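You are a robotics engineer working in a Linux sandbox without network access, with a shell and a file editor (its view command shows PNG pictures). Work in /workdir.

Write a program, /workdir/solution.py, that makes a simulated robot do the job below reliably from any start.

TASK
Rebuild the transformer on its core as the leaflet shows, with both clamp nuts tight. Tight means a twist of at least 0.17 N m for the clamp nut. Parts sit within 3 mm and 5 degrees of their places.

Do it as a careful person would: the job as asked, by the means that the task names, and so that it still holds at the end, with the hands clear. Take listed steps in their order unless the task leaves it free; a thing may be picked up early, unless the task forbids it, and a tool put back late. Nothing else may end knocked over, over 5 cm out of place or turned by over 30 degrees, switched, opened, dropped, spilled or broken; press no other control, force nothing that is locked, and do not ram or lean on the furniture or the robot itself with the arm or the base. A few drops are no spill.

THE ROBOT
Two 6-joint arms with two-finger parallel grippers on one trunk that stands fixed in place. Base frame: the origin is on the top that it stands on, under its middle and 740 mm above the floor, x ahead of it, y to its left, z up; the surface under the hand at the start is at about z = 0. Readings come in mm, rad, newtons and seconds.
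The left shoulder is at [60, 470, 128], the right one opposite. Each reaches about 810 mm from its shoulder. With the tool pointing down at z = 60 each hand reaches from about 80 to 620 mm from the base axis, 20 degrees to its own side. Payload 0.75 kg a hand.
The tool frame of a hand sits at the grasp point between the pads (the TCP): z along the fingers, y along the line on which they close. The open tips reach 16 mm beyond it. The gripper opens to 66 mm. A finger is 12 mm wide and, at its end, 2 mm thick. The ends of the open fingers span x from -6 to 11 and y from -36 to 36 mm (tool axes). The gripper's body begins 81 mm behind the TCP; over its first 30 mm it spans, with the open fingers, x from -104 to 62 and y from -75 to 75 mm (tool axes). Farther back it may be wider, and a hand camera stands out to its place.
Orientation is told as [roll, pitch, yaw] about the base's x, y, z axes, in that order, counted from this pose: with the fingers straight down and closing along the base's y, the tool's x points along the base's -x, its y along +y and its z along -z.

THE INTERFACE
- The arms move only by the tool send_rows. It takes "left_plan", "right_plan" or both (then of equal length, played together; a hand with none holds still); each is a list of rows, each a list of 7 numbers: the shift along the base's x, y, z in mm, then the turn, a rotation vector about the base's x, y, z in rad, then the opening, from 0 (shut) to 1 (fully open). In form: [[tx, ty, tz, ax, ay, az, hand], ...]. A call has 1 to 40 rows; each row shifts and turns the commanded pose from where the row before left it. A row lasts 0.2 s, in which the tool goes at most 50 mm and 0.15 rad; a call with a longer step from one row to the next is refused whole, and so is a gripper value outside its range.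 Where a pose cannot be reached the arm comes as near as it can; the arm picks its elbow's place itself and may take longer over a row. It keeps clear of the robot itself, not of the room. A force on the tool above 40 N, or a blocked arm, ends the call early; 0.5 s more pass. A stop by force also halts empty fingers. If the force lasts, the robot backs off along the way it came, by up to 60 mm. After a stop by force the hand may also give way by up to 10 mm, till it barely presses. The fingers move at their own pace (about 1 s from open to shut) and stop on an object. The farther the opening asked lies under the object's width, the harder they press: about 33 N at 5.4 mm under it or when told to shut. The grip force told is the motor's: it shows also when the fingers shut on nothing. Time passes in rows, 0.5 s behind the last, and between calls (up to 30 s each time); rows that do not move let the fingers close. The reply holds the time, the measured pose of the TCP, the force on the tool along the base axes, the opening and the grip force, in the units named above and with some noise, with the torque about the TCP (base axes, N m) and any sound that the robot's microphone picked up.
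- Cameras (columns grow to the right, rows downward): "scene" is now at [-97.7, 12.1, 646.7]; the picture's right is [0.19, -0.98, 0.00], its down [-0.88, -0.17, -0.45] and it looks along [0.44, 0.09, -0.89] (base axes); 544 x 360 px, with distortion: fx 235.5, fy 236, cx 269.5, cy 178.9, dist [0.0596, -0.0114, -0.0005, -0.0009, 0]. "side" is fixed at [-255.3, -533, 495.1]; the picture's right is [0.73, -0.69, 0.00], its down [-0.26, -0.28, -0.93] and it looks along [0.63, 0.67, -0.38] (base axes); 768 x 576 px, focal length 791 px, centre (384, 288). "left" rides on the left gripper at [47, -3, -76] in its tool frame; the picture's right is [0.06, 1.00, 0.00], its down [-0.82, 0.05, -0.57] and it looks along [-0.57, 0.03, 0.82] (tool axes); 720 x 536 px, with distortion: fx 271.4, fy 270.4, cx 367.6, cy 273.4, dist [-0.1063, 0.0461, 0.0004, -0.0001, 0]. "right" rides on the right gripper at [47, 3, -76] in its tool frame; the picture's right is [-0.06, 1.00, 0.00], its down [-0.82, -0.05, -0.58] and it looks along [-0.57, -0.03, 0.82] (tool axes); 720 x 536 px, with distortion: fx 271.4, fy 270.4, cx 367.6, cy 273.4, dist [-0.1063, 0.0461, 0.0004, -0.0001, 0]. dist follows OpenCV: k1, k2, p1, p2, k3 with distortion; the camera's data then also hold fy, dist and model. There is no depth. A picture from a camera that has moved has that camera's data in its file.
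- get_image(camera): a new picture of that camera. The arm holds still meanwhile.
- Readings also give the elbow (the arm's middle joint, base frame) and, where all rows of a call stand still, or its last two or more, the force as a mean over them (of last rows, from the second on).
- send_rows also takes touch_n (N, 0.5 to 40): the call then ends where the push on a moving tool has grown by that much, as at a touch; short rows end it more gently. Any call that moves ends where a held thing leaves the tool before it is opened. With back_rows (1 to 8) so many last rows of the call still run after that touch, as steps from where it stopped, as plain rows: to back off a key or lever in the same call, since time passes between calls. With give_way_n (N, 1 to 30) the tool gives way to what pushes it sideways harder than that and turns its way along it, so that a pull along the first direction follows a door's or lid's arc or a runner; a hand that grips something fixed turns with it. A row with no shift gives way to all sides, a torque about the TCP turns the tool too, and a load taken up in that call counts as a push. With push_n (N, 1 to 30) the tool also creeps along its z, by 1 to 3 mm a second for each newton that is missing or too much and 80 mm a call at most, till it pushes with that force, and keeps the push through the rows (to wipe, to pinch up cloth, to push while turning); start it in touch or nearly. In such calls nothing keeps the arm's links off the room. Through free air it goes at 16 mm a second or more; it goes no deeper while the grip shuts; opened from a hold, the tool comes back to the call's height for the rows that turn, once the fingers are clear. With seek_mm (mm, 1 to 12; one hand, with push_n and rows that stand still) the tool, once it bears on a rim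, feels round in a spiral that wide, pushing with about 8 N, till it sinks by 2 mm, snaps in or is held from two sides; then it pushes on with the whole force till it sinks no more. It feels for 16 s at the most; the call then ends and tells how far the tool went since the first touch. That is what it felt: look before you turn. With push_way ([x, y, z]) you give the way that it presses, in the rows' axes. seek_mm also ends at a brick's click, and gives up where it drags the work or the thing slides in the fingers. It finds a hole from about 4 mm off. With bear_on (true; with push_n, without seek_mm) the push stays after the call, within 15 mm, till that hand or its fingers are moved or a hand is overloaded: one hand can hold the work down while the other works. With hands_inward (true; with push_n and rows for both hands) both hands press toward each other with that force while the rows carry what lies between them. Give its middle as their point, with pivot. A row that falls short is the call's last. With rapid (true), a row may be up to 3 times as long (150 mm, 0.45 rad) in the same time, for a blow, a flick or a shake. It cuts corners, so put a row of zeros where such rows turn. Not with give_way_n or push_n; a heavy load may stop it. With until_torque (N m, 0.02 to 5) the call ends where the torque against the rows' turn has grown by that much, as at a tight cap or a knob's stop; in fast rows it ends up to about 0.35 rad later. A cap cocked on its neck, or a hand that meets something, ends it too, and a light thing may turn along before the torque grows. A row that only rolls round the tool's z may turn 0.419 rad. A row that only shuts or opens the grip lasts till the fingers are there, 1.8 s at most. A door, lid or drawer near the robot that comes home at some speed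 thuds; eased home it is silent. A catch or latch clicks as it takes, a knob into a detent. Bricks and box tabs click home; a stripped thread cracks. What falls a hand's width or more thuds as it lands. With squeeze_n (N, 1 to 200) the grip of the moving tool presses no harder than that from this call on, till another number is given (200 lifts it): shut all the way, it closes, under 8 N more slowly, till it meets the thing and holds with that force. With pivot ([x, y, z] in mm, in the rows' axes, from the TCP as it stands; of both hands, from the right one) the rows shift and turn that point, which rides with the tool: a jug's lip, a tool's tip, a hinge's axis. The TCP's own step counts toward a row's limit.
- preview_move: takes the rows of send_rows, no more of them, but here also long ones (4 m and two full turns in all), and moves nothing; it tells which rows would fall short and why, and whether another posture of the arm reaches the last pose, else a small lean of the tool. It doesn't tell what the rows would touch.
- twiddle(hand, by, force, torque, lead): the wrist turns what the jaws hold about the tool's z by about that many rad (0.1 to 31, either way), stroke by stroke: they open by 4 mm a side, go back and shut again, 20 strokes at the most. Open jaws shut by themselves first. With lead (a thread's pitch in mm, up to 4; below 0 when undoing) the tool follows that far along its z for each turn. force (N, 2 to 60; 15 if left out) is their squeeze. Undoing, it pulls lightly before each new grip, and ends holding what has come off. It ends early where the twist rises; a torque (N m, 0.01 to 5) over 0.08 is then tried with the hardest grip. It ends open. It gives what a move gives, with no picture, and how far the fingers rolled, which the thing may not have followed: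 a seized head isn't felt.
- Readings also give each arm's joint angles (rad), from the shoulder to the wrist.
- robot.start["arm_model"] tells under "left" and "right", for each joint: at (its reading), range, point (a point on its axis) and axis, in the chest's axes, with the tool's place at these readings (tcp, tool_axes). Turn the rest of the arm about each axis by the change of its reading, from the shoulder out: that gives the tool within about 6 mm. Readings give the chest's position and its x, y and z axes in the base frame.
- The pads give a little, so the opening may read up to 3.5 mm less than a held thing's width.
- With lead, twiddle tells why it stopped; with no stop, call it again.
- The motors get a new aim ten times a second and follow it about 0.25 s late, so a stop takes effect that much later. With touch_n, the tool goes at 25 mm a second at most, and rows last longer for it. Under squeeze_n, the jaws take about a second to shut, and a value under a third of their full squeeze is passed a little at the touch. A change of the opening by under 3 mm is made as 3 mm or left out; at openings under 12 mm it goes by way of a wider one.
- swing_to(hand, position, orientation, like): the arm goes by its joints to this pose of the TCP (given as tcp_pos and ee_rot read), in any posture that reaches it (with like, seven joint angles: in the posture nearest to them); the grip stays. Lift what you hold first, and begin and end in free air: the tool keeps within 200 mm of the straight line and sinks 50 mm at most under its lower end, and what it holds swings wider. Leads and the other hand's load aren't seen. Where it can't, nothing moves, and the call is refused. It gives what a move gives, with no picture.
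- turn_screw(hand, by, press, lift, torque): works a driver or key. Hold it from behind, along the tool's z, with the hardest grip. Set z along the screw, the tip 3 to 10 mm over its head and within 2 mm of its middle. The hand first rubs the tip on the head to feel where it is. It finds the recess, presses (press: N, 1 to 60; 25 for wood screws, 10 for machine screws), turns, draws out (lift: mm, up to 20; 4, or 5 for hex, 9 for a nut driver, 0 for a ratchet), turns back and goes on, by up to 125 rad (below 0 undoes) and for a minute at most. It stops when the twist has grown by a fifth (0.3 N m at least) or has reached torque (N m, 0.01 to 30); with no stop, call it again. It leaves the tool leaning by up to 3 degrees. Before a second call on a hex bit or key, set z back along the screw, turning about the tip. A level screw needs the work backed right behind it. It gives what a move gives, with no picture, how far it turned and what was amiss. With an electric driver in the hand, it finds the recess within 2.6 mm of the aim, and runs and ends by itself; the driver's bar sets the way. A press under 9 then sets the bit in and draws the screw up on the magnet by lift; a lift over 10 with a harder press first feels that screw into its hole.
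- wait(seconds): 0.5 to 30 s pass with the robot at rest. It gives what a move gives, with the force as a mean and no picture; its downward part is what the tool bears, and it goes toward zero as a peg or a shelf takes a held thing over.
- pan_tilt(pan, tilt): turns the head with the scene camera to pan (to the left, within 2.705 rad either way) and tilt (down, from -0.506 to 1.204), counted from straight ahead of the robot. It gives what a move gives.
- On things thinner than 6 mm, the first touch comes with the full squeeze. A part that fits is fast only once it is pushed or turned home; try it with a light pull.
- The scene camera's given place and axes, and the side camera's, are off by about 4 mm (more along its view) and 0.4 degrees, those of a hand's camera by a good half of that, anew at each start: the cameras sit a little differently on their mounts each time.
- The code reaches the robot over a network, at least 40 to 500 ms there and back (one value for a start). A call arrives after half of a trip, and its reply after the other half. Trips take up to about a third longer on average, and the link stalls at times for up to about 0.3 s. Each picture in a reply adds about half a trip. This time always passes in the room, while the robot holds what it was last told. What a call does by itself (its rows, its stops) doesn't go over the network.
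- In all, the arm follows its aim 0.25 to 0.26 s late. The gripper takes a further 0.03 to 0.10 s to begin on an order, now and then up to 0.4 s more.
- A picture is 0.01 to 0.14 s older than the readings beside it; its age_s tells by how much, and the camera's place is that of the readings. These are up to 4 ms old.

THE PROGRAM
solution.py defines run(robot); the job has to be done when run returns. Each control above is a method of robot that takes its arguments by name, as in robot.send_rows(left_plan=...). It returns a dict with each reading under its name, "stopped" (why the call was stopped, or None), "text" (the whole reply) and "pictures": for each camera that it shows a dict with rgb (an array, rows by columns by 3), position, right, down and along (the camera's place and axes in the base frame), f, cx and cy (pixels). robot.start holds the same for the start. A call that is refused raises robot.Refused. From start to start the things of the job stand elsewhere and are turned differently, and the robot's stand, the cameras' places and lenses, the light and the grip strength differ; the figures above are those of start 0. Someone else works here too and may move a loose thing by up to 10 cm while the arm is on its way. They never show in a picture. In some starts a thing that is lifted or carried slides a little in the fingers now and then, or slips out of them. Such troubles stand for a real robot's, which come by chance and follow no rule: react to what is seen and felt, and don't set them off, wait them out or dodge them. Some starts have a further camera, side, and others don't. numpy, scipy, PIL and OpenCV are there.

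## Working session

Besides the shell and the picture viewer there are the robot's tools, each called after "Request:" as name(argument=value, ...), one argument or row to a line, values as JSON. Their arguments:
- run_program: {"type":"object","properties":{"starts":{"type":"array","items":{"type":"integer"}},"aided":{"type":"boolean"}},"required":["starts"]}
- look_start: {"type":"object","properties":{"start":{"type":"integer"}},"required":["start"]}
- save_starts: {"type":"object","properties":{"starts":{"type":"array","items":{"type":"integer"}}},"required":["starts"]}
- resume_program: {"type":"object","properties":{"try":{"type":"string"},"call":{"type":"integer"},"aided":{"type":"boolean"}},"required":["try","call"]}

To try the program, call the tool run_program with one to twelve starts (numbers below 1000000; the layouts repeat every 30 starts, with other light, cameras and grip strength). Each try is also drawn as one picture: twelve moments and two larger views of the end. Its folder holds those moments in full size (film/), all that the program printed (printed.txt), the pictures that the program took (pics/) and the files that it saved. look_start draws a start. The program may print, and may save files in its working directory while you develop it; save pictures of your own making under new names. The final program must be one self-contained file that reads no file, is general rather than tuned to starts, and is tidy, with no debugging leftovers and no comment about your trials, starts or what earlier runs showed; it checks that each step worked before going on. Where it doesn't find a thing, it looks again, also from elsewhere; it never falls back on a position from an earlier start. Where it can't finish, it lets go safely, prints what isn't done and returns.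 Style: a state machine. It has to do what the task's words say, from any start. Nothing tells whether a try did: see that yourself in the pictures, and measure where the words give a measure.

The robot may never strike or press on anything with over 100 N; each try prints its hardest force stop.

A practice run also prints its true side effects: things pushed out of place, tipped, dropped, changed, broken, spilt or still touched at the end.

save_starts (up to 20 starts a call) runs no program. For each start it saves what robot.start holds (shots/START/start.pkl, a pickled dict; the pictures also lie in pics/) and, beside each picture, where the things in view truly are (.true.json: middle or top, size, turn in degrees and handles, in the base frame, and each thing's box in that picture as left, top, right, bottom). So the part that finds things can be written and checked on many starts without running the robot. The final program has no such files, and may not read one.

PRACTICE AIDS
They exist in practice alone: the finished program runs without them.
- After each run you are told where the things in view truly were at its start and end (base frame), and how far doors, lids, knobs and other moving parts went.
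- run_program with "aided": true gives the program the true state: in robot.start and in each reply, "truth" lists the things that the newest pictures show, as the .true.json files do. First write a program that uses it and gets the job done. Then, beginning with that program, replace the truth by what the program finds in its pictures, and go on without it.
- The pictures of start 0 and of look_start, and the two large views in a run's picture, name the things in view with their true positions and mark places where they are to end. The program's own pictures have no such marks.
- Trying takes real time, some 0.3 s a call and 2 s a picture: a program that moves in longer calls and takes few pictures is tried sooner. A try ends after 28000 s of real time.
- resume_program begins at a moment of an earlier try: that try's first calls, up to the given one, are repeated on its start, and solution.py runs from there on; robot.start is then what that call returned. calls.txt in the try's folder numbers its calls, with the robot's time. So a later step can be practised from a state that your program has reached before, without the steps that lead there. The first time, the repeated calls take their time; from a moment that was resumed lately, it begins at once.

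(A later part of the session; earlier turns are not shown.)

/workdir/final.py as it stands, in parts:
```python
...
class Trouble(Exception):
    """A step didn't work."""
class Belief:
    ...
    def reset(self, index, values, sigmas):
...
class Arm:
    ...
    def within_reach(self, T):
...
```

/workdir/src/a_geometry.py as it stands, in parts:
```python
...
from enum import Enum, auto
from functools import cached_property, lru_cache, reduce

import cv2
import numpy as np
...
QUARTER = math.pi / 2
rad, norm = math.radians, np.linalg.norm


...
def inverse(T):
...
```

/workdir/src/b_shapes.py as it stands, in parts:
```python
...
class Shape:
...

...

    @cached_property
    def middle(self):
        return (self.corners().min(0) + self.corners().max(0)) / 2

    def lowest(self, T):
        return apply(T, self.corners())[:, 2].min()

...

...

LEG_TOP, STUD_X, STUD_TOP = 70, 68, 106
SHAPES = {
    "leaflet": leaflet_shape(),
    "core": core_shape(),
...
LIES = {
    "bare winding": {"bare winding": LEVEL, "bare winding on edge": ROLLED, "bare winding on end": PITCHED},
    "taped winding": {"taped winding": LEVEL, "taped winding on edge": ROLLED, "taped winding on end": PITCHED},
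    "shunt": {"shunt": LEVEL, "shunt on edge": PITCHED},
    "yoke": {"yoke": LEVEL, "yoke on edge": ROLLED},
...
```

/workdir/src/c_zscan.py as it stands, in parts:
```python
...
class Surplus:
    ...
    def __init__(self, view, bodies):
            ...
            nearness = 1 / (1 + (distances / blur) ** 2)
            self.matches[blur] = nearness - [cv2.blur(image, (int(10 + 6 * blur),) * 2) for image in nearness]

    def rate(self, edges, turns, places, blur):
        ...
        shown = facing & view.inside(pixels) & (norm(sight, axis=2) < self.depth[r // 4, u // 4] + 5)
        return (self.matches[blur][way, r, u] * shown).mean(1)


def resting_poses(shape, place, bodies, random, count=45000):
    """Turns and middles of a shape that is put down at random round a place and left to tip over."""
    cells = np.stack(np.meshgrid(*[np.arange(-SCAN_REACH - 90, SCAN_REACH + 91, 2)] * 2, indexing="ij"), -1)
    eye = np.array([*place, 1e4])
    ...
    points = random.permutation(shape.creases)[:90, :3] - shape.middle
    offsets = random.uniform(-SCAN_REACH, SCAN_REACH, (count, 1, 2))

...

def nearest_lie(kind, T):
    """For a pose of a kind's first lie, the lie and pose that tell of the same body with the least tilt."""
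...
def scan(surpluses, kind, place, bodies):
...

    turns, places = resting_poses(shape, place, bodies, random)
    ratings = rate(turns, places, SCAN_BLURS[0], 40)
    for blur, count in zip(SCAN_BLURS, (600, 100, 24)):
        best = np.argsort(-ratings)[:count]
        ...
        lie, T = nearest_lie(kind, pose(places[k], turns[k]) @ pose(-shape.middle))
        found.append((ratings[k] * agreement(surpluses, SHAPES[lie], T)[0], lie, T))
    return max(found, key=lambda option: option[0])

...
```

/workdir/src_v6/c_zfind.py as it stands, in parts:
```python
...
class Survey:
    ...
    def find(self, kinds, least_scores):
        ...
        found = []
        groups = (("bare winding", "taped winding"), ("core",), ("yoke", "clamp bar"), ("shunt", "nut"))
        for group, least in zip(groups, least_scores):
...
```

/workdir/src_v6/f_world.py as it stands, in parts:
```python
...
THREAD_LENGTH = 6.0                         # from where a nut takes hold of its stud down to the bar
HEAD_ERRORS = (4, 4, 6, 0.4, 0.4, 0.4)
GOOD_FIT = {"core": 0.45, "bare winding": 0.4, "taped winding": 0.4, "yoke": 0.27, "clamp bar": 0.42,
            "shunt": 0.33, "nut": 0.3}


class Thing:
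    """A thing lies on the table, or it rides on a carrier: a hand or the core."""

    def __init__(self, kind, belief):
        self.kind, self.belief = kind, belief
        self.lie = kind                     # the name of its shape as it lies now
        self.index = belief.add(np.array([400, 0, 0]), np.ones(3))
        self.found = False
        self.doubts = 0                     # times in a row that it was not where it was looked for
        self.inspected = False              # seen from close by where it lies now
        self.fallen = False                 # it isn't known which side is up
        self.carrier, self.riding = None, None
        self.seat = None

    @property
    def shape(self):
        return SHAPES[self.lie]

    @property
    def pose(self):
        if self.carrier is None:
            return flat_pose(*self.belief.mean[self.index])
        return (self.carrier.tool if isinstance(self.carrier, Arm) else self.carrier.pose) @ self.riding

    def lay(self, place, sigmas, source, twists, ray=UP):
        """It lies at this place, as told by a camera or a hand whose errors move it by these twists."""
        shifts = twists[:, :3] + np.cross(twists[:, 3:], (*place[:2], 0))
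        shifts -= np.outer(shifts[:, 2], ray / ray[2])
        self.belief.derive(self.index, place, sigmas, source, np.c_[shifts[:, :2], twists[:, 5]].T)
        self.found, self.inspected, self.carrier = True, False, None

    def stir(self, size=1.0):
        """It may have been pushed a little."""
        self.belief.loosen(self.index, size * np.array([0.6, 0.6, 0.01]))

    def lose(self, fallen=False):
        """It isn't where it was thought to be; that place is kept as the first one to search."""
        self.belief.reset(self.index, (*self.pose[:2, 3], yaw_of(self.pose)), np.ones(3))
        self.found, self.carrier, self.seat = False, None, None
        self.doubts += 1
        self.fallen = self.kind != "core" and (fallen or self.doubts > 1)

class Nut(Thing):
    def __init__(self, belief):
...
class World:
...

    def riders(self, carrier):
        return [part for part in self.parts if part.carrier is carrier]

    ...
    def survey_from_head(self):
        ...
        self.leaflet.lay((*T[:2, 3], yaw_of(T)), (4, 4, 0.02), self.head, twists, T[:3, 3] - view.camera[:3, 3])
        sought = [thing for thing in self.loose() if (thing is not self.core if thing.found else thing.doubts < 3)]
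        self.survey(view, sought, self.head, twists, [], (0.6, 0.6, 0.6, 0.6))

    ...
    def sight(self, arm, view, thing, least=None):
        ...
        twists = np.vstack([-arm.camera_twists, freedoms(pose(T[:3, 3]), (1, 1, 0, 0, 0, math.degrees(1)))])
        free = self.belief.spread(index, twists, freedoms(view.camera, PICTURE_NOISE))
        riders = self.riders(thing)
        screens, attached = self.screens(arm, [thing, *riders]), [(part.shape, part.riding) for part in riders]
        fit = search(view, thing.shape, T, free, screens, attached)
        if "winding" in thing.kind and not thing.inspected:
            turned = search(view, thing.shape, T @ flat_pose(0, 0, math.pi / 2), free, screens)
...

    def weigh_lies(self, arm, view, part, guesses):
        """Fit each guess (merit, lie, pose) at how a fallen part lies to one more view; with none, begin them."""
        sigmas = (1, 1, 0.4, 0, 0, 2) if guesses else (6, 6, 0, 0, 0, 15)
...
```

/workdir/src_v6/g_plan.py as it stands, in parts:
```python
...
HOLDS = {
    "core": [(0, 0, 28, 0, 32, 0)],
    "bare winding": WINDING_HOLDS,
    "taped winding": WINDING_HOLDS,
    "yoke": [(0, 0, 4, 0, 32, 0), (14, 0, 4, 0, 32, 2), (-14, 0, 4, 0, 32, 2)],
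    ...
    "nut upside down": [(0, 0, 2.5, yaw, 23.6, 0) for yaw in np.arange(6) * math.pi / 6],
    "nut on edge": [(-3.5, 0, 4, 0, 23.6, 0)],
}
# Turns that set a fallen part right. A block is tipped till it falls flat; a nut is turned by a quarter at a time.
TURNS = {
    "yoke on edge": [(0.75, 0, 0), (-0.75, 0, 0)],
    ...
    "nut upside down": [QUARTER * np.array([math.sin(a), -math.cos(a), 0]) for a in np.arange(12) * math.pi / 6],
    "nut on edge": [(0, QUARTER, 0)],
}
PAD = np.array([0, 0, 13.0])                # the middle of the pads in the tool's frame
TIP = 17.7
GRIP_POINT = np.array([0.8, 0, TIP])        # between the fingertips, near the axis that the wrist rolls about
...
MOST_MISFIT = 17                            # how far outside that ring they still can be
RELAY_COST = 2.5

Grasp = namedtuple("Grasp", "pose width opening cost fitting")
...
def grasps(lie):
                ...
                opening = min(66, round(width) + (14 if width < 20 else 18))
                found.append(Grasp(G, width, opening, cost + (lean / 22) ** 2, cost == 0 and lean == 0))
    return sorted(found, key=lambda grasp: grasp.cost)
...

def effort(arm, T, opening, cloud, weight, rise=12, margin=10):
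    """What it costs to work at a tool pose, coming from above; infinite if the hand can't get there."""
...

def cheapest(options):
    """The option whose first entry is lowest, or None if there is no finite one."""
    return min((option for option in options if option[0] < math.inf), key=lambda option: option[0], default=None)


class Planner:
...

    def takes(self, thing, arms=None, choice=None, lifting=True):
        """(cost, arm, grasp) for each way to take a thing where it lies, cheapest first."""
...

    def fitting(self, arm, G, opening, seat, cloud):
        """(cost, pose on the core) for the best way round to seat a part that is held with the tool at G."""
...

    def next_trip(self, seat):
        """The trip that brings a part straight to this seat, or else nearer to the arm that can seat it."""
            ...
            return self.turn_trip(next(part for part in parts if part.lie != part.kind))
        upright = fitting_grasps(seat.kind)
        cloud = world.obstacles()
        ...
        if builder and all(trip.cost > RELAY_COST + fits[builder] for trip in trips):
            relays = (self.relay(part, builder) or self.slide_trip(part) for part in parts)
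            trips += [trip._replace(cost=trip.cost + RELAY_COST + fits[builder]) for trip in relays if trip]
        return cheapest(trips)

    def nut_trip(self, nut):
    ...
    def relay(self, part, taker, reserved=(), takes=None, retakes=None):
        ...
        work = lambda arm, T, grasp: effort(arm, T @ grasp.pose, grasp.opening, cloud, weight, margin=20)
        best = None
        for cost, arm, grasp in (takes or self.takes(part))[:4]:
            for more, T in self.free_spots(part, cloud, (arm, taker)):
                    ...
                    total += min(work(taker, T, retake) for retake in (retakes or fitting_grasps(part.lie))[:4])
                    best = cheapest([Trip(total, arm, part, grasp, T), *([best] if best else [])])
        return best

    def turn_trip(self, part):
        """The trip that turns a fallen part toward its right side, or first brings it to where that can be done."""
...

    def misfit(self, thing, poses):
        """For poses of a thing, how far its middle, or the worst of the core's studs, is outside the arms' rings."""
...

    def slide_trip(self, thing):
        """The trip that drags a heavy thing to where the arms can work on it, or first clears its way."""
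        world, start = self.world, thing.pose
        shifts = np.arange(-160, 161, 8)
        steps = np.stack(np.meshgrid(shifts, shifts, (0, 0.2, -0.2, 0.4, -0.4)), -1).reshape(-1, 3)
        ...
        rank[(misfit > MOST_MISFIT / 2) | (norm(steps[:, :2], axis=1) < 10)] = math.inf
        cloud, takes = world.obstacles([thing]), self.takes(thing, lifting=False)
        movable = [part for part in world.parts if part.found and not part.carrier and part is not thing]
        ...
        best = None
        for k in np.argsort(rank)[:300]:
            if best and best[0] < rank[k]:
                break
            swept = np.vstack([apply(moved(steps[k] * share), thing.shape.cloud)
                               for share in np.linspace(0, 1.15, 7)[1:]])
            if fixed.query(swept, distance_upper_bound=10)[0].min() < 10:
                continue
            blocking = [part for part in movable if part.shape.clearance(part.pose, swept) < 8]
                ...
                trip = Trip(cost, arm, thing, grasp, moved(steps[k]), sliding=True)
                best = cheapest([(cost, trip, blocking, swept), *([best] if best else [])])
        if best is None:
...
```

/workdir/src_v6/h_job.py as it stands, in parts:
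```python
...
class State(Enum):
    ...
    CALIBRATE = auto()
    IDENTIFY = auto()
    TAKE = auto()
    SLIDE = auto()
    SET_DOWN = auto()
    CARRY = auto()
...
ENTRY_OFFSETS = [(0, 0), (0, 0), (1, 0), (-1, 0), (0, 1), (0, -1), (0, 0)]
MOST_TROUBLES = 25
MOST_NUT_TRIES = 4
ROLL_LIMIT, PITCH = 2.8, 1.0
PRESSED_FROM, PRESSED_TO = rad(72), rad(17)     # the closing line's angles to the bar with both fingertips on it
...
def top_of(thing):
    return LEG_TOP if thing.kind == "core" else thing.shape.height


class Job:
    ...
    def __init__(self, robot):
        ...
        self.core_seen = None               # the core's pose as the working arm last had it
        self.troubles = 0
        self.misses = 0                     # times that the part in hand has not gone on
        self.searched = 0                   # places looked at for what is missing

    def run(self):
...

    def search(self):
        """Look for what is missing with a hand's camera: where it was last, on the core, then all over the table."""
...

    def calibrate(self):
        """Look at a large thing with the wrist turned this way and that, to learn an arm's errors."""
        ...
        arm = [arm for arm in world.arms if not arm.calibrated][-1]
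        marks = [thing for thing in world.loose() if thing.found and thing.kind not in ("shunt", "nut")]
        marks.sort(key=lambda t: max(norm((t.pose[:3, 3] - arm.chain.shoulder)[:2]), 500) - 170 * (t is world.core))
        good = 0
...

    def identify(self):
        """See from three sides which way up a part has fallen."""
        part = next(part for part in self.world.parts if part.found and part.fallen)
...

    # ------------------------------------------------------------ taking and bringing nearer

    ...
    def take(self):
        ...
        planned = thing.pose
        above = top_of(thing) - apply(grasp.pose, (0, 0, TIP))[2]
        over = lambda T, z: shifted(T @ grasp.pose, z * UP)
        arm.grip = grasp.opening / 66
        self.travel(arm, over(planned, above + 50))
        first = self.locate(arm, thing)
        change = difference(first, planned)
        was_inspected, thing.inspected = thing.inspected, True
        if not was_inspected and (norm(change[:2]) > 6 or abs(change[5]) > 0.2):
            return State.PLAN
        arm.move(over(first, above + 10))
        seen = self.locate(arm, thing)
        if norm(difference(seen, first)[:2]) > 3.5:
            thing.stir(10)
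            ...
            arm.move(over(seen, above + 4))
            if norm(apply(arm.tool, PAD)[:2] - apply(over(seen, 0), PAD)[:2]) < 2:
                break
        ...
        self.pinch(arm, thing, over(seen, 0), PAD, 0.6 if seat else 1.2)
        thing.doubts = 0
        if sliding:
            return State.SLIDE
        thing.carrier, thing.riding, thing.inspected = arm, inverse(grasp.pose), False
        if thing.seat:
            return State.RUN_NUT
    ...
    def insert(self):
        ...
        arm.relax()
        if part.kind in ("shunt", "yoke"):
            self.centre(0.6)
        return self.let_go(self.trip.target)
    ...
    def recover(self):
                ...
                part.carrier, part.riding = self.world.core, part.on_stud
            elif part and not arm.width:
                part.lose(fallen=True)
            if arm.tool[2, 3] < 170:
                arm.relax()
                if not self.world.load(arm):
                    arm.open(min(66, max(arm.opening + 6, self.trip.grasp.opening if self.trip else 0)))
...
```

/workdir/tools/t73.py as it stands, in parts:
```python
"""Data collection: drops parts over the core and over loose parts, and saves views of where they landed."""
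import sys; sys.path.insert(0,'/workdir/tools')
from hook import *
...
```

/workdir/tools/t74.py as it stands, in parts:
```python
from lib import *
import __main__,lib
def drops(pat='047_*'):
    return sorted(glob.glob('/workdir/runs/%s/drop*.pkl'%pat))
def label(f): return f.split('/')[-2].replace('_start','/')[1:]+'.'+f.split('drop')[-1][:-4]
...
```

```bash
cd /workdir/tools && cat > /tmp/e1.py <<'EOF'
import sys; sys.path.insert(0,'/workdir/tools')
from sub import *
W='src/f_world.py'
cut(W,'class Thing:','class Nut(Thing):','''class Thing:
    """A thing lies on the table or askew on other things, or it rides on a carrier: a hand or the core."""

    def __init__(self, kind, belief):
        self.kind, self.belief = kind, belief
        self.lie = kind                     # the name of its shape as it lies now
        self.index = belief.add(np.array([400, 0, 0]), np.ones(3))
        self.rest = np.eye(4)               # its height and tilt
        self.found = False
        self.doubts = 0                     # times in a row that it was not where it was looked for
        self.inspected = False              # seen from close by where it lies now
        self.fallen = False                 # it isn't known which side is up
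        self.last_seen, self.searched = self.belief.mean[self.index[:2]], []
        self.carrier, self.riding = None, None
        self.seat = None

    @property
    def shape(self):
        return SHAPES[self.lie]

    @property
    def pose(self):
        if self.carrier is None:
            return flat_pose(*self.belief.mean[self.index]) @ self.rest
        return (self.carrier.tool if isinstance(self.carrier, Arm) else self.carrier.pose) @ self.riding

    @property
    def cloud(self):
        return apply(self.pose, self.shape.cloud)

    @property
    def askew(self):
        return self.found and self.carrier is None and (self.rest != np.eye(4)).any()

    def lay(self, place, sigmas, source, twists, ray=UP):
        """It lies flat at this place, as told by a camera or a hand whose errors move it by these twists."""
        shifts = twists[:, :3] + np.cross(twists[:, 3:], (*place[:2], 0))
        shifts -= np.outer(shifts[:, 2], ray / ray[2])
        self.belief.derive(self.index, place, sigmas, source, np.c_[shifts[:, :2], twists[:, 5]].T)
        self.found, self.inspected, self.carrier, self.rest = True, False, None, np.eye(4)

    def stir(self, size=1.0):
        """It may have been pushed a little."""
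        self.belief.loosen(self.index, size * np.array([0.6, 0.6, 0.01]))

    def lose(self, fallen=False):
        """It isn't where it was thought to be. Unless that was a mere guess, the search begins there."""
        if self.inspected or self.doubts == 0:
            self.last_seen, self.searched = self.pose[:2, 3], []
        self.doubts += 1
        self.fallen = self.kind != "core" and (fallen or self.askew or self.lie != self.kind or self.doubts > 1)
        self.found, self.inspected, self.carrier, self.seat = False, False, None, None


''')
sub(W,'''        sought = [thing for thing in self.loose() if (thing is not self.core if thing.found else thing.doubts < 3)]
''','''        sought = [thing for thing in self.missing() if thing.doubts < 3]
        sought += [part for part in self.lying() if part.lie == part.kind and not part.askew]
''')
sub(W,'''    def riders(self, carrier):
''','''    def lying(self):
        return [part for part in self.parts if part.found and part.carrier is None]

    def marks(self):
        """The things that are large and steady enough to tell an arm's errors."""
        return [thing for thing in self.loose() if thing.found and thing.kind not in ("shunt", "nut")
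                and not (thing.askew or thing.fallen)]

    def riders(self, carrier):
''')
sub(W,'''        free = self.belief.spread(index, twists, freedoms(view.camera, PICTURE_NOISE))
''','''        noise = np.vstack([freedoms(view.camera, PICTURE_NOISE), thing.askew * freedoms(T, ASKEW_ERRORS)])
        free = self.belief.spread(index, twists, noise)
''')
sub(W,'''        if "winding" in thing.kind and not thing.inspected:''','''        if thing.lie.endswith("winding") and not thing.inspected:''')
sub(W,'''HEAD_ERRORS = (4, 4, 6, 0.4, 0.4, 0.4)
''','''HEAD_ERRORS = (4, 4, 6, 0.4, 0.4, 0.4)
ASKEW_ERRORS = (0.7, 0.7, 0.7, 1.5, 1.5, 1.5)
''')
s=open('/workdir/'+W).read()
i=s.index('\n    def weigh_lies')
s=s[:i]+'''
    def surplus(self, arm, view, place):
        """What a view shows beyond the known things; the mark nearest to a place first settles the camera's pose."""
        for mark in sorted(self.marks(), key=lambda mark: norm(mark.pose[:2, 3] - place))[:1]:
            self.sight(arm, view, mark)
        view.distances = None
        return Surplus(view, self.screens(arm, []))


'''
open('/workdir/'+W,'w').write(s)

S='src/c_zscan.py'
sub(S,'''def resting_poses(shape, place, bodies, random, count=45000):
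    """Turns and middles of a shape that is put down at random round a place and left to tip over."""
''','''def resting_poses(shape, place, bodies, random, batches=15, count=3000):
    """Batches of turns and middles of a shape that is put down at random round a place and left to tip over."""
''')
cut(S,'    offsets = random.uniform(-SCAN_REACH','def nearest_lie','''
    def height(turns, offsets):
        turned = points @ turns.transpose(0, 2, 1)
        i, j = np.rint((turned[..., :2] + offsets[:, None] - cells[0, 0]) / 2).astype(int).transpose(2, 0, 1)
        return (relief[i, j] - turned[..., 2]).max(1)

    for offsets in random.uniform(-SCAN_REACH, SCAN_REACH, (batches, count, 2)):
        turns = Rotation.from_quat(random.normal(size=(count, 4))).as_matrix()
        heights = height(turns, offsets)
        for step in np.geomspace(0.7, 0.04, 20):
            tipped = Rotation.from_rotvec(random.normal(size=(count, 3)) * (step, step, 0)).as_matrix() @ turns
            lower = height(tipped, offsets)
            turns[lower < heights] = tipped[lower < heights]
            heights = np.minimum(heights, lower)
        yield turns, np.c_[offsets + place, heights]


''')
sub(S,'''    turns, places = resting_poses(shape, place, bodies, random)
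    ratings = rate(turns, places, SCAN_BLURS[0], 40)
''','''    batches = [(*batch, rate(*batch, SCAN_BLURS[0], 40)) for batch in resting_poses(shape, place, bodies, random)]
    turns, places, ratings = map(np.concatenate, zip(*batches))
''')
sub(S,'''        found.append((ratings[k] * agreement(surpluses, SHAPES[lie], T)[0], lie, T))
''','''        score, T = agreement(surpluses, SHAPES[lie], T)
        found.append((ratings[k] * score, lie, T))
''')
sub(S,'''            self.matches[blur] = nearness - [cv2.blur(image, (int(10 + 6 * blur),) * 2) for image in nearness]
''','''            self.matches[blur] = np.float16([near - cv2.blur(near, (int(10 + 6 * blur),) * 2) for near in nearness])
''')
sub(S,'''        return (self.matches[blur][way, r, u] * shown).mean(1)
''','''        return (self.matches[blur][way, r, u] * shown).mean(1, float)
''')
EOF
python /tmp/e1.py && cat > t75.py <<'EOF'
"""Offline scan on the drop samples; keeps the results for the planner's test."""
from t74 import *
import time,resource
np.set_printoptions(suppress=True,linewidth=200,precision=2)
def modern(job):
    for t in (job.world.leaflet,job.world.core,*job.world.parts):
        t.__dict__.setdefault('rest',np.eye(4));t.__dict__.setdefault('searched',[]);t.__dict__.setdefault('last_seen',np.zeros(2))
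    return job
def prepare(f,use=(0,1,2,4,5)):
    d=pickle.load(open(f,'rb'));job=modern(pickle.loads(d['job']));w=job.world;part=w.parts[d['index']];S=[]
    c=np.array(d['truth']['centre']) if d['truth'] else None
    place=d['place'][:2] if c is None or norm(c[:2]-d['place'][:2])<110 else c[:2]+(20,-20)
    for k,(side,reply,pic,tr) in enumerate(d['shots']):
        if k not in use:continue
        arm=[a for a in w.arms if a.side==side][0];arm.read(reply);v=View(pic);v.camera=arm.camera
        S.append(w.surplus(arm,v,d['place'][:2]))
    return d,job,part,S,place,c
def one(f):
    t0=time.time();d,job,part,S,place,c=prepare(f);w=job.world;t1=time.time();B=w.bodies([w.leaflet])
    r,lie,T=scan(S,part.kind,place,B);m=apply(T,SHAPES[lie].middle);t2=time.time()
    pickle.dump((job,d['index'],r,lie,T),open(f.replace('drop','scan'),'wb'))
    far=scan(S,part.kind,m[:2]+(150+SHAPES[part.kind].corners()[:,0].max())*unit(w.core.pose[:2,3]-m[:2]+(1,1)),B) if FAR else (0,lie,T)
    C=SHAPES[lie].corners();dz=abs((apply(T,C)-C)[:,2]).max()
    return '%-8s %-17s %s m%.3f z%3.0f dz%5.1f tilt%3.0f err %-19s | far %.3f d%3.0f| %.0f+%.0fs %dMB'%(label(f),lie,'bad' if d['bad'] else 'ok ',r,m[2],dz,np.degrees(np.arccos(T[2,2])),None if c is None else str((m-c).round().astype(int))+str(d['truth']['tilt']),far[0],norm(apply(far[2],SHAPES[far[1]].middle)-m),t1-t0,t2-t1,resource.getrusage(0).ru_maxrss/1000)
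FAR=1
if __name__=='__main__':
    for f in drops(sys.argv[1])[int(sys.argv[2])::int(sys.argv[3])]:print(one(f),flush=True)
EOF
export OMP_NUM_THREADS=1 OPENBLAS_NUM_THREADS=1; (timeout 550 python t75.py '047_*' 0 2 > /tmp/s0.txt 2>&1 &) ; timeout 550 python t75.py '047_*' 1 2 > /tmp/s1.txt 2>&1; sleep 20; sort /tmp/s0.txt /tmp/s1.txt
```

```text
47/10.1  nut on edge       bad m0.131 z110 dz 97.5 tilt  1 err [2 2 1]90           | far 0.043 d  3| 6+8s 314MB
47/11.1  shunt on edge     bad m0.198 z 13 dz 14.3 tilt 22 err [ 1 -4 -1]83        | far 0.188 d  0| 6+8s 314MB
47/11.2  nut upside down   bad m0.093 z 12 dz 13.9 tilt 37 err [-1 -6  2]40        | far 0.031 d111| 6+8s 321MB
47/11.3  nut on edge       bad m0.128 z 10 dz  8.4 tilt 37 err [ 0 -3 -1]54        | far 0.040 d125| 6+8s 318MB
47/12.1  shunt             bad m0.214 z  4 dz  0.6 tilt  2 err None                | far 0.016 d168| 6+8s 321MB
47/12.2  nut               bad m0.148 z 23 dz 17.4 tilt  5 err None                | far 0.155 d  0| 5+8s 318MB
47/12.3  shunt             bad m0.154 z 23 dz 19.2 tilt  2 err None                | far 0.022 d183| 6+8s 321MB
47/13.1  clamp bar         bad m0.207 z  5 dz  1.6 tilt  4 err None                | far 0.031 d151| 6+8s 321MB
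47/14.1  nut upside down   bad m0.101 z 10 dz  8.4 tilt 22 err [ 4 -3  0]163       | far 0.028 d221| 6+8s 321MB
47/17.1  yoke              ok  m0.128 z  8 dz  0.9 tilt  2 err [1 1 0]180          | far 0.029 d256| 6+8s 326MB
47/17.2  clamp bar         bad m0.202 z 11 dz 12.0 tilt  8 err [1 0 0]172          | far 0.020 d261| 7+9s 332MB
47/18.1  taped winding     ok  m0.158 z  9 dz  0.8 tilt  1 err [ 1  0 -1]180       | far 0.009 d 51| 6+9s 326MB
47/18.2  yoke              ok  m0.136 z  9 dz  2.5 tilt  5 err [1 0 1]180          | far 0.010 d289| 6+9s 332MB
47/18.3  clamp bar         bad m0.188 z 56 dz 98.6 tilt 37 err [7 4 5]143          | far 0.033 d269| 6+10s 326MB
47/2.1   taped winding     bad m0.225 z 80 dz 70.6 tilt  0 err [-1 -2 -1]0         | far 0.009 d 96| 7+10s 332MB
47/2.2   clamp bar         ok  m0.227 z  6 dz  1.6 tilt  3 err [-1 -4  1]0         | far 0.063 d318| 5+9s 326MB
47/22.1  shunt             ok  m0.197 z  4 dz  1.5 tilt  2 err [ 8  1 -1]180       | far 0.026 d245| 6+9s 332MB
47/22.2  shunt             ok  m0.191 z  5 dz  0.3 tilt  1 err [9 1 0]0            | far 0.164 d  2| 6+9s 328MB
47/22.3  taped winding     bad m0.183 z 17 dz 17.1 tilt 18 err [ 9  1 -1]163       | far 0.025 d320| 7+10s 332MB
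47/22.4  nut upside down   ok  m0.244 z  5 dz  2.4 tilt  4 err [10  1 -2]180       | far 0.017 d 56| 6+9s 328MB
47/5.1   taped winding     ok  m0.201 z  9 dz  0.7 tilt  0 err [-6 -1 -1]180       | far 0.026 d 32| 7+10s 332MB
47/5.2   taped winding     ok  m0.189 z  9 dz  0.7 tilt  0 err [-6  1 -1]0         | far 0.032 d 13| 6+9s 328MB
47/5.3   yoke              bad m0.098 z  7 dz  4.1 tilt  8 err None                | far 0.071 d299| 7+9s 332MB
47/8.1   taped winding     bad m0.222 z  9 dz  1.2 tilt  1 err None                | far 0.006 d130| 6+9s 328MB
```

```bash
cd /workdir/tools && cat /tmp/s0.txt | tail -2; cat > /tmp/e2.py <<'EOF'
import sys; sys.path.insert(0,'/workdir/tools')
from sub import *
W='src/f_world.py'
cut(W,'    def lose(self, fallen=False):','class Nut(Thing):','''    def lose(self, fallen=False):
        """It isn't where it was thought to be. Unless that was a mere guess, the search begins there."""
        T = self.pose
        if fallen or self.inspected or self.doubts == 0:
            self.last_seen, self.searched = T[:2, 3], []
        self.doubts += 1
        self.fallen |= self.kind != "core" and (fallen or self.is_stray or self.doubts > 1)
        self.belief.reset(self.index, (*T[:2, 3], yaw_of(T)), np.ones(3))
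        self.found, self.inspected, self.carrier, self.seat = False, False, None, None


''')
sub(W,'''    def lay(self, place''','''    @property
    def is_stray(self):
        """It has to be laid flat or turned over before it can be fitted."""
        return self.askew or self.lie != self.kind

    def lay(self, place''')
sub(W,'''if part.lie == part.kind and not part.askew]''','''if not part.is_stray]''')
sub(W,'''        if thing.lie.endswith("winding") and not thing.inspected:''','''        if "winding" in thing.kind and not (thing.inspected or thing.is_stray):''')
sub(W,'''                and not (thing.askew or thing.fallen)]''','''                and not (thing.is_stray or thing.fallen)]''')

P='src/g_plan.py'
sub(P,'''    "core": [(0, 0, 28, 0, 32, 0)],
''','''    "core": [(0, 0, 28, 0, 32, 0)],
    "wound core": [(0, 0, 28, 0, 58, 0)],
''')
sub(P,'''    "nut on edge": [(-3.5, 0, 4, 0, 23.6, 0)],
}''','''    "nut on edge": [(-3.5, 0, 4, 0, 23.6, 0)],
    **{kind + " on edge": [(0, 0, 44, 0, 19, 0)] for kind in WINDINGS},
    **{kind + " on end": [(0, 0, 48, QUARTER, 19, 0)] for kind in WINDINGS},
}''')
sub(P,'''    "nut on edge": [(0, QUARTER, 0)],
}''','''    "nut on edge": [(0, QUARTER, 0)],
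    **{kind + " on edge": [(0.85, 0, 0), (-0.85, 0, 0)] for kind in WINDINGS},
    **{kind + " on end": [(0, 0.85, 0), (0, -0.85, 0)] for kind in WINDINGS},
}''')
sub('src/b_shapes.py','''LEG_TOP, STUD_X, STUD_TOP = 70, 68, 106
''','''LEG_TOP, STUD_X, STUD_TOP = 70, 68, 106
WINDINGS = ("bare winding", "taped winding")
''')
sub('src/b_shapes.py','''    "bare winding": {"bare winding": LEVEL, "bare winding on edge": ROLLED, "bare winding on end": PITCHED},
    "taped winding": {"taped winding": LEVEL, "taped winding on edge": ROLLED, "taped winding on end": PITCHED},
''','''    **{kind: {kind: LEVEL, kind + " on edge": ROLLED, kind + " on end": PITCHED} for kind in WINDINGS},
''')
sub('src/c_zfind.py','''(("bare winding", "taped winding"), ("core",)''','''(WINDINGS, ("core",)''')
sub(W,'''"winding" in thing.kind and''','''thing.kind in WINDINGS and''')
sub(P,'''cost + (lean / 22) ** 2''','''cost + (lean / 31) ** 2''')
cut(P,'def effort(','def cheapest','''def slant(T):
    """What it costs to take a thing with the tool leaning like this."""
    upright = T[2, 2] < -math.cos(MOST_LEAN) and abs(T[2, 1]) < math.sin(MOST_CANT)
    return (lean_of(T) / rad(31)) ** 2 if upright else math.inf


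def approach(arm, T):
    """Poses of the tool on its way down to a pose and up from it."""
    return [arm.within_reach(P) for P in (T, backed(T, 30), backed(T, 60), shifted(T, 75 * UP), shifted(T, 110 * UP))]


def hand_gap(arm, T, opening, cloud):
    return min(hand_shape(opening).clearance(P, cloud) for P in approach(arm, T))


def effort(arm, T, opening, cloud, weight, rise=12, margin=10):
    """What it costs to work at a tool pose, coming from above; infinite if the hand can't get there."""
    strain = arm.strain(shifted(T, rise * UP), weight)
    if strain == math.inf or hand_shape(0).lowest(T) < 0.5:
        return math.inf
    gap = hand_gap(arm, T, opening, cloud)
    return math.inf if gap < 1.5 else strain + 4 * max(0, 1 - gap / margin) ** 2


''')
sub(P,'''RELAY_COST = 2.5
''','''MOST_LEAN, MOST_CANT = rad(55), rad(35)     # of the tool, and of the line on which its fingers close
RELAY_COST = 2.5
''')
cut(P,'    def takes(self','    def fitting(self','''    def choose(self, seats, slack):
        """The next trip: fallen parts come first, then the core's place, slack nuts and the first open seat."""
        core, strays = self.world.core, self.world.strays()
        if strays:
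            return next(filter(None, map(self.rescue_trip, strays)), None)
        trip = self.slide_trip(core) if self.misfit(core, [core.pose])[0] > MOST_MISFIT else None
        return trip or (self.nut_trip(slack[0]) if slack else self.seat_trip(seats[0]))

    def takes(self, thing, arms=None, choice=None, lifting=True, without=()):
        """(cost, arm, grasp) for each way to take a thing where it lies, cheapest first."""
        ways, cloud, weight = [], self.world.obstacles([thing, *without]), lifting * WEIGHTS.get(thing.kind, 0)
        choice = choice or grasps("wound core" if self.world.riders(thing) else thing.lie)
        ranked = sorted(((grasp.cost + slant(thing.pose @ grasp.pose), grasp) for grasp in choice), key=first)
        for arm in arms or self.world.arms:
            for least, grasp in ranked:
                if least == math.inf or sum(cost < least for cost, way, _ in ways if way is arm) >= 4:
                    break
                ways.append((least + effort(arm, thing.pose @ grasp.pose, grasp.opening, cloud, weight), arm, grasp))
        return sorted((way for way in ways if way[0] < math.inf), key=first)

''')
sub(P,'''    return min((option for option in options if option[0] < math.inf), key=lambda option: option[0], default=None)
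''','''    return min((option for option in options if option and option[0] < math.inf), key=first, default=None)
''')
sub('src/a_geometry.py','''rad, norm = math.radians, np.linalg.norm
''','''rad, norm, first = math.radians, np.linalg.norm, itemgetter(0)
''')
sub('src/a_geometry.py','''from functools import cached_property, lru_cache, reduce
''','''from functools import cached_property, lru_cache, reduce
from operator import itemgetter
''')
sub('src/c_zscan.py','key=lambda option: option[0])','key=first)')
cut(P,'    def next_trip(self, seat):','        upright = fitting_grasps','''    def seat_trip(self, seat):
        """The trip that brings a part straight to this seat, or else nearer to the arm that can seat it."""
        world, trips = self.world, []
        parts = [part for part in world.parts if part.kind == seat.kind and part.found and not part.seat]
        riders = sorted((part for part in parts if part.carrier), key=lambda part: abs(part.riding[0, 3] - seat.x))
        parts = riders[:1] or parts
''')
sub(P,'''            relays = (self.relay(part, builder) or self.slide_trip(part) for part in parts)
            trips += [trip._replace(cost=trip.cost + RELAY_COST + fits[builder]) for trip in relays if trip]
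        return cheapest(trips)
''','''            relays = (self.relay(part, builder) or self.slide_trip(part) for part in parts)
            trips += [trip._replace(cost=trip.cost + RELAY_COST + fits[builder]) for trip in relays if trip]
        return cheapest(trips) or cheapest(map(self.clearing_trip, parts))
''')
sub(P,'''cheapest([Trip(total, arm, part, grasp, T), *([best] if best else [])])''','''cheapest([Trip(total, arm, part, grasp, T), best])''')
cut(P,'    def turn_trip(self, part):','    def misfit(','''    def turning_grasps(self, part, tilt):
        return [grasp for grasp in grasps(part.lie) if (tilt @ grasp.pose)[2, 2] < -0.63]

    def turn_trip(self, part, tilt):
        """The trip that puts a part down with this tilt."""
        cloud, weight, best = self.world.obstacles([part]), WEIGHTS.get(part.kind, 0), None
        for cost, arm, grasp in self.takes(part, choice=self.turning_grasps(part, tilt))[:4]:
            for more, T in self.free_spots(part, cloud, [arm]):
                if best and best.cost < cost + more + 0.3:
                    break
                total = cost + more + effort(arm, T @ tilt @ grasp.pose, grasp.opening, cloud, weight, margin=25)
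                if total < math.inf and part.shape.clearance(T @ tilt, cloud) > 35:
                    best = cheapest([Trip(total, arm, part, grasp, T @ tilt), best])
        return best

    def rescue_trip(self, part):
        """The trip that turns a fallen part toward its right side, or lays it flat where it is easy to take."""
        tilts = [part.shape.tipped(turn) for turn in TURNS.get(part.lie, ())]
        retakes = tilts and self.turning_grasps(part, tilts[0])
        turn = cheapest(self.turn_trip(part, tilt) for tilt in tilts)
        if turn and turn.cost < 3 * RELAY_COST:
            return turn
        relay = cheapest(self.relay(part, arm, retakes=retakes) for arm in self.world.arms)
        trip = cheapest([turn, relay and relay._replace(cost=relay.cost + 2 * RELAY_COST)])
        return trip or (None if part.askew else self.slide_trip(part)) or self.clearing_trip(part)

    def clearing_trip(self, part):
        """The trip that moves away a neighbour which keeps the hands from a part."""
        world, options = self.world, []
        movable = {other: other.cloud for other in world.lying() if other is not part}
        riders = world.riders(world.core)
        if part.shape.lowest(part.pose) < 3:
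            movable[world.core] = np.vstack([thing.cloud for thing in (world.core, *riders)])
        for cost, arm, grasp in self.takes(part, without=[*movable, *(riders if world.core in movable else ())]):
            T = part.pose @ grasp.pose
            blocking = [thing for thing, cloud in movable.items() if hand_gap(arm, T, grasp.opening, cloud) < 4]
            room = np.vstack([apply(P, hand_shape(grasp.opening).cloud) for P in approach(arm, T)[:2]])
            options.append((cost + 4 * len(blocking) + 4 * (world.core in blocking), arm, blocking, room))
        for _, arm, blocking, room in sorted(options, key=first):
            for thing in blocking:
                trip = self.slide_trip(thing, part, room) if thing is world.core else self.relay(thing, arm, [room])
                if trip:
                    return trip
        return None

''')
cut(P,'    def slide_trip(self, thing):','        shifts = np.arange','''    def slide_trip(self, thing, neighbour=None, room=None):
        """Drag a heavy thing to where the arms can work on it, clear of the room that a neighbour needs.

        If other parts lie in its way, the trip is for one of them.
        """
        world, start, riders = self.world, thing.pose, self.world.riders(thing)
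''')
cut(P,'        cloud, takes = world.obstacles([thing]), self.takes(thing, lifting=False)','        best = None\n        for k in np.argsort(rank)','''        cloud, takes = world.obstacles([thing, *riders]), self.takes(thing, lifting=False)
        movable = [part for part in world.lying() if part not in (thing, neighbour)]
        fixed = cKDTree(world.obstacles([thing, *movable, *riders]))
        gap = lambda points: fixed.query(points, distance_upper_bound=10)[0].min()
        least = min(10, gap(thing.cloud))
''')
sub(P,'''        for k in np.argsort(rank)[:300]:
            if best and best[0] < rank[k]:
                break
''','''        for k in np.argsort(rank)[:600 if takes else 0]:
            if rank[k] >= (best[0] if best else math.inf):
                break
            if neighbour and thing.shape.clearance(moved(steps[k]), room) < 10:
                continue
''')
sub(P,'''            if fixed.query(swept, distance_upper_bound=10)[0].min() < 10:
''','''            if gap(swept) < least:
''')
sub(P,'''cheapest([(cost, trip, blocking, swept), *([best] if best else [])])''','''cheapest([(cost, trip, blocking, swept), best])''')
sub(W,'''    def marks(self):''','''    def strays(self):
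        return [part for part in self.lying() if part.is_stray]

    def marks(self):''')

J='src/h_job.py'
sub(J,'''    IDENTIFY = auto()
''','''    IDENTIFY = auto()
    VERIFY = auto()
    REVIEW = auto()
''')
sub(J,'''MOST_TROUBLES = 25
MOST_NUT_TRIES = 4
''','''SCAN_TURNS, GOOD_SCAN = (-2.3, -1.2, 0, 1.2, 2.3), 0.07
UNGUIDED = ("shunt", "yoke")                # nothing keeps these in line on the core
MOST_TROUBLES, MOST_TRIPS, MOST_REVIEWS, MOST_NUT_TRIES = 25, 90, 2, 4
''')
sub(J,'''    return LEG_TOP if thing.kind == "core" else thing.shape.height
''','''    return LEG_TOP if thing.kind == "core" else apply(thing.pose, thing.shape.corners())[:, 2].max()
''')
sub(J,'''        self.troubles = 0
        self.misses = 0                     # times that the part in hand has not gone on
        self.searched = 0                   # places looked at for what is missing
''','''        self.troubles = self.trips = self.reviews = 0
        self.misses = 0                     # times that the part in hand has not gone on
        self.shaken = False                 # something has fallen since the seated parts were last seen
''')
cut(J,'    def search(self):','    def calibrate(self):','''    def search_places(self, thing):
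        """Where it hasn't been looked for yet: its last place, the other things, then all over the table."""
        world, nearness = self.world, lambda place: norm(place - thing.last_seen)
        ends = apply(world.core.pose, [(-STUD_X, 0, 0), (STUD_X, 0, 0)])[:, :2] if world.core.found else ()
        places = [thing.last_seen, *sorted([*ends, *(part.pose[:2, 3] for part in world.lying())], key=nearness),
                  *sorted(np.array(SEARCH_PLACES), key=nearness)]
        return [place for place in places if all(norm(place - done) > 60 for done in thing.searched)]

    def search(self):
        """Look for a missing thing with a hand's camera at one more place."""
        thing = next(filter(self.search_places, self.world.missing()))
        place = self.search_places(thing)[0]
        thing.searched.append(place)
        if not (thing.doubts and thing.kind != "core" and self.scan_for(thing, place)):
            arm = self.nearest_arm(place)
            self.world.survey_from_hand(arm, self.look_from(arm, place, 70, 200))
        return State.PLAN

    def identify(self):
        """See which way up a part has fallen."""
        part = next(part for part in self.world.lying() if part.fallen)
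        part.lose()
        if not self.scan_for(part, part.pose[:2, 3]):
            raise Trouble(f"the {part.kind} can't be made out")
        return State.PLAN

    def scan_for(self, part, place):
        """Look at a place from all sides for a missing part, however it may lie. Gives True if it is found."""
        world, arm, core = self.world, self.nearest_arm(place), self.world.core
        surpluses = [world.surplus(arm, self.look_from(arm, place, 60, 150, turn), place) for turn in SCAN_TURNS]
        merit, lie, T = scan(surpluses, part.kind, place, world.bodies([world.leaflet]))
        seats = self.open_seats()
        for seat in seats if core.found else ():
            if seat.kind == seats[0].kind == part.kind and norm(core.pose[:2, 3] - place) < SCAN_REACH:
                guess = (lie, T) if merit > GOOD_SCAN else (part.kind, self.in_seat(surpluses, part, seat))
                if self.adopt(part, seat, *guess):
                    return True
        if merit > GOOD_SCAN:
            part.lay((*T[:2, 3], yaw_of(T)), (1.5, 1.5, 0.04), arm.index, arm.camera_twists)
            part.lie, part.fallen, self.shaken = lie, False, True
            if abs(apply(T, part.shape.corners()) - part.shape.corners())[:, 2].max() > 3:
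                part.rest = inverse(part.pose) @ T
        return part.found

    def in_seat(self, surpluses, part, seat):
        """The pose of a part that has dropped into its seat, where its edges merge with the core's; else None."""
        heights = seat.z + np.arange(0, THREAD_LENGTH + 1 if part.kind == "nut" else 1, 2)
        score, T = max((agreement(surpluses, SHAPES[part.kind], self.world.core.pose @ pose((seat.x, 0, z)),
                                  SEATED_ERRORS) for z in heights), key=first)
        return T if score > 0.38 else None

    def adopt(self, part, seat, lie, T):
        """Count a fallen part as fitted if it lies in this seat. Gives True if so."""
        if T is None or lie != part.kind or lean_of(T) > rad(8):
            return False
        part.carrier, part.riding = self.world.core, inverse(self.world.core.pose) @ T
        if self.judge(part, seat):
            part.lie, part.found, part.fallen = lie, True, False
        else:
            part.carrier = None
        return part.found

    def verify(self):
        """After a fall, see that the topmost parts are still in line."""
        seated = [part for part in self.world.parts if part.seat]
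        for part in seated:
            if part.kind in UNGUIDED and all(part.riding[2, 3] > other.riding[2, 3] - 5 for other in seated):
                for _, arm, grasp in self.planner.takes(part, choice=fitting_grasps(part.kind))[:1]:
                    self.make_room(arm)
                    arm.grip = 1.0
                    self.travel(arm, shifted(part.pose @ grasp.pose, 55 * UP))
                    self.locate(arm, part)
                    self.judge(part, part.seat)
        self.shaken = False
        return State.PLAN

    def review(self):
        """No trip can be made: look afresh for what is missing, astray or needed next."""
        self.reviews += 1
        needed = [seat.kind for seat in self.open_seats()[:1]]
        for thing in self.world.loose():
            if not thing.found or thing.is_stray or thing.kind in needed:
                thing.lose(fallen=True)
        return State.SURVEY if self.reviews <= MOST_REVIEWS else State.FINISH

    def plan(self):
        world, seats = self.world, self.open_seats()
        slack = [nut for nut in sorted(self.nuts_on(), key=lambda nut: (not nut.is_high, nut.tries))
                 if (nut.is_high if seats else not nut.tight) and nut.tries < MOST_NUT_TRIES]
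        if self.trip and world.load(self.trip.arm):
            arm, part, grasp = self.trip[1:4]
            relay = self.planner.relay(part, arm, takes=[(0, arm, grasp)])
            self.trip = relay or self.trip
            return State.SET_DOWN if relay and self.troubles <= MOST_TROUBLES else State.FINISH
        if self.troubles >= MOST_TROUBLES or self.trips >= MOST_TRIPS or not (seats or slack):
            return State.FINISH
        if any(map(self.search_places, world.missing())):
            return State.SEARCH
        if not world.core.found:
            return State.REVIEW
        if not all(arm.calibrated for arm in world.arms):
            return State.CALIBRATE
        if any(part.fallen for part in world.lying()):
            return State.IDENTIFY
        if self.shaken and not world.strays():
            return State.VERIFY
        self.trip, self.trips, self.misses = self.planner.choose(seats, slack), self.trips + 1, 0
        return State.TAKE if self.trip else State.REVIEW

''')
sub(J,'''        marks = [thing for thing in world.loose() if thing.found and thing.kind not in ("shunt", "nut")]
''','''        marks = world.marks()
''')
cut(J,'''    def identify(self):
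        """See from three''','    # ------------------------------------------------------------ taking and bringing nearer','')
sub(J,'''        above = top_of(thing) - apply(grasp.pose, (0, 0, TIP))[2]
        over = lambda T, z: shifted(T @ grasp.pose, z * UP)
''','''        above = top_of(thing) - apply(planned @ grasp.pose, (0, 0, TIP))[2]
        over = lambda T, z: backed(T @ grasp.pose, z)
''')
sub(J,'''        first = self.locate(arm, thing)
        change = difference(first, planned)
''','''        glimpsed = self.locate(arm, thing)
        change = difference(glimpsed, planned)
''')
sub(J,'''arm.move(over(first, above + 10))''','''arm.move(over(glimpsed, above + 10))''')
sub(J,'''difference(seen, first)''','''difference(seen, glimpsed)''')
sub(J,'''apply(over(seen, 0), PAD)[:2]) < 2:''','''apply(over(seen, above + 4), PAD)[:2]) < 2:''')
sub(J,'''        thing.doubts = 0
''','''        thing.doubts = 0
        for part in self.world.strays():
            if part.askew and part is not thing and thing.shape.clearance(thing.pose, part.cloud) < 6:
                part.lose(fallen=True)
''')
sub(J,'''        if part.kind in ("shunt", "yoke"):
''','''        if part.kind in UNGUIDED:
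''')
sub(J,'''            elif part and not arm.width:
                part.lose(fallen=True)
''','''            elif part and not arm.width:
                part.lose(fallen=True)
                for thing in self.world.loose():
                    thing.stir(4 * (norm(thing.pose[:2, 3] - part.last_seen) < 150))
''')
EOF
python /tmp/e2.py && ./build.sh; grep -n "\.height\|def height" ../final.py
```

```text
47/5.3   yoke              bad m0.098 z  7 dz  4.1 tilt  8 err None                | far 0.071 d299| 7+9s 332MB
47/8.2   clamp bar         bad m0.222 z 21 dz 16.1 tilt  1 err None                | far 0.039 d266| 6+9s 332MB
  2256  13720 112011 final.py
181:    def height(self):
744:    def height(turns, offsets):
```

```bash
cd /workdir/tools && python - <<'EOF'
from sub import *
sub('src/b_shapes.py','''    @cached_property
    def height(self):
        return self.corners()[:, 2].max()

''','')
EOF
cat > t77.py <<'EOF'
"""Plays the planner on paper from a given state till the next part is seated."""
from t25 import *
def place(part,lie,T):
    put(part,T);part.lie=lie;part.rest=np.eye(4);part.found=True;part.fallen=False;part.carrier=None;part.seat=None
    if abs(apply(T,part.shape.corners())-part.shape.corners())[:,2].max()>3:part.rest=inverse(part.pose)@T
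def play(w,goal,most=9):
    P=Planner(w);o=[]
    d=lambda t:'%s/%d%s'%(t.arm.side[0].upper(),round(np.degrees(lean_of(t.thing.pose@t.grasp.pose))),'w' if abs(t.grasp.pose[:2,3]).max()>13 else '')
    for k in range(most):
        seats=[s for s in SEATS if all(p.seat!=s for p in w.parts)]
        t=P.choose(seats,[])
        if not t:return False,o+['NONE']
        th=t.thing
        if t.seat:
            th.carrier=w.core;th.seat=t.seat;th.riding=flat_pose(t.seat.x,0,0,t.seat.z);o.append('seat %s %s %.1f'%(th.kind[:2],d(t),t.cost))
            if th is goal:return True,o
            continue
        o.append('(%s%s %s %.1f%s)'%('SLIDE '*t.sliding,th.lie,d(t),t.cost,' by %d'%norm(t.target[:2,3]-th.pose[:2,3]) if t.sliding else ''))
        for p in w.strays():
            if p.askew and p is not th and th.shape.clearance(th.pose,p.cloud)<6:
                T=p.pose;place(p,p.lie,flat_pose(*T[:2,3],yaw_of(T)));o.append('falls')
        lie=th.lie
        if t.target[2,2]<0.9:
            lie={'nut upside down':'nut on edge'}.get(lie,th.kind)
        place(th,lie,flat_pose(*t.target[:2,3],np.random.uniform(0,6.3) if lie=='nut on edge' and lie!=th.lie else yaw_of(t.target)))
    return False,o+['LOOP']
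if __name__=='__main__':
    for f in sorted(glob.glob('/workdir/runs/047_*/scan*.pkl'))[int(sys.argv[1])::int(sys.argv[2])]:
        job,i,r,lie,T=pickle.load(open(f,'rb'));w=job.world;part=w.parts[i];place(part,lie,T);t0=time.time()
        n=len([p for p in w.parts if p.seat]);k=[j for j,s in enumerate(SEATS) if s.kind==part.kind][-1]
        ok,o=play(w,part,7+k-n)
        print(f[14:],lie,'askew'*bool(abs(T[2,3])>2),ok,' '.join(o[:6]),'%.0fs'%(time.time()-t0),flush=True)
EOF
export OMP_NUM_THREADS=1 OPENBLAS_NUM_THREADS=1; (timeout 550 python t77.py 0 2 > /tmp/s0.txt 2>&1 &) ; timeout 550 python t77.py 1 2 > /tmp/s1.txt 2>&1; sleep 20; sort /tmp/s0.txt /tmp/s1.txt
```

```text
047_start10/scan1.pkl nut on edge askew True (nut on edge R/47 5.1) seat nu L/0 0.8 1s
047_start11/scan1.pkl shunt on edge askew True (shunt on edge R/11 0.9) seat sh R/0 0.0 1s
047_start11/scan2.pkl nut upside down askew False (taped winding R/0 0.2) falls (nut upside down R/46 4.5) (nut on edge R/46 4.5) seat sh R/0 0.0 NONE 3s
047_start11/scan3.pkl nut on edge  False (nut on edge R/9 3.6) seat sh R/0 0.0 NONE 0s
047_start12/scan1.pkl shunt  True seat sh L/0 0.2 0s
047_start12/scan2.pkl nut askew False (nut R/5 5.9) (shunt R/0 3.1) seat sh L/0 0.0 NONE 3s
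047_start12/scan3.pkl shunt askew True (shunt R/2 5.1) (shunt R/0 2.9) seat sh L/0 0.0 1s
047_start13/scan1.pkl clamp bar  True (clamp bar L/0w 6.4) seat cl L/0 0.0 1s
047_start14/scan1.pkl nut upside down askew True (nut upside down L/55 6.1) (nut on edge R/46 4.5) seat nu R/0 0.5 1s
047_start17/scan1.pkl yoke  True seat yo L/0 0.8 0s
047_start17/scan2.pkl clamp bar askew True (clamp bar L/22 8.7) seat cl L/0 1.1 1s
047_start18/scan1.pkl taped winding  True (taped winding L/12w 3.9) seat ta L/0 0.0 0s
047_start18/scan2.pkl yoke  True (yoke L/24 4.9) seat yo L/0 0.0 1s
047_start18/scan3.pkl clamp bar askew True (clamp bar R/26 5.9) (clamp bar R/0 2.8) seat cl L/0 0.3 1s
047_start2/scan1.pkl taped winding askew True (taped winding L/0 5.5) seat ta L/0 0.0 1s
047_start2/scan2.pkl clamp bar  False NONE 0s
047_start22/scan1.pkl shunt  True seat sh L/0 0.0 0s
047_start22/scan2.pkl shunt  True seat sh L/0 0.1 0s
047_start22/scan3.pkl taped winding askew True (taped winding L/18 5.6) seat ta L/0 0.0 1s
047_start22/scan4.pkl nut upside down  False (nut upside down R/46 5.5) (nut on edge R/46 4.5) NONE 1s
047_start5/scan1.pkl taped winding  True (taped winding R/12w 4.0) seat ta L/0 0.0 0s
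047_start5/scan2.pkl taped winding  True seat ta L/0 1.5 0s
047_start5/scan3.pkl yoke  True (yoke L/8w 7.9) seat yo L/0 0.0 1s
047_start8/scan1.pkl taped winding  True seat ta L/0 0.0 0s
047_start8/scan2.pkl clamp bar askew False (clamp bar L/1 7.3) NONE 1s
```

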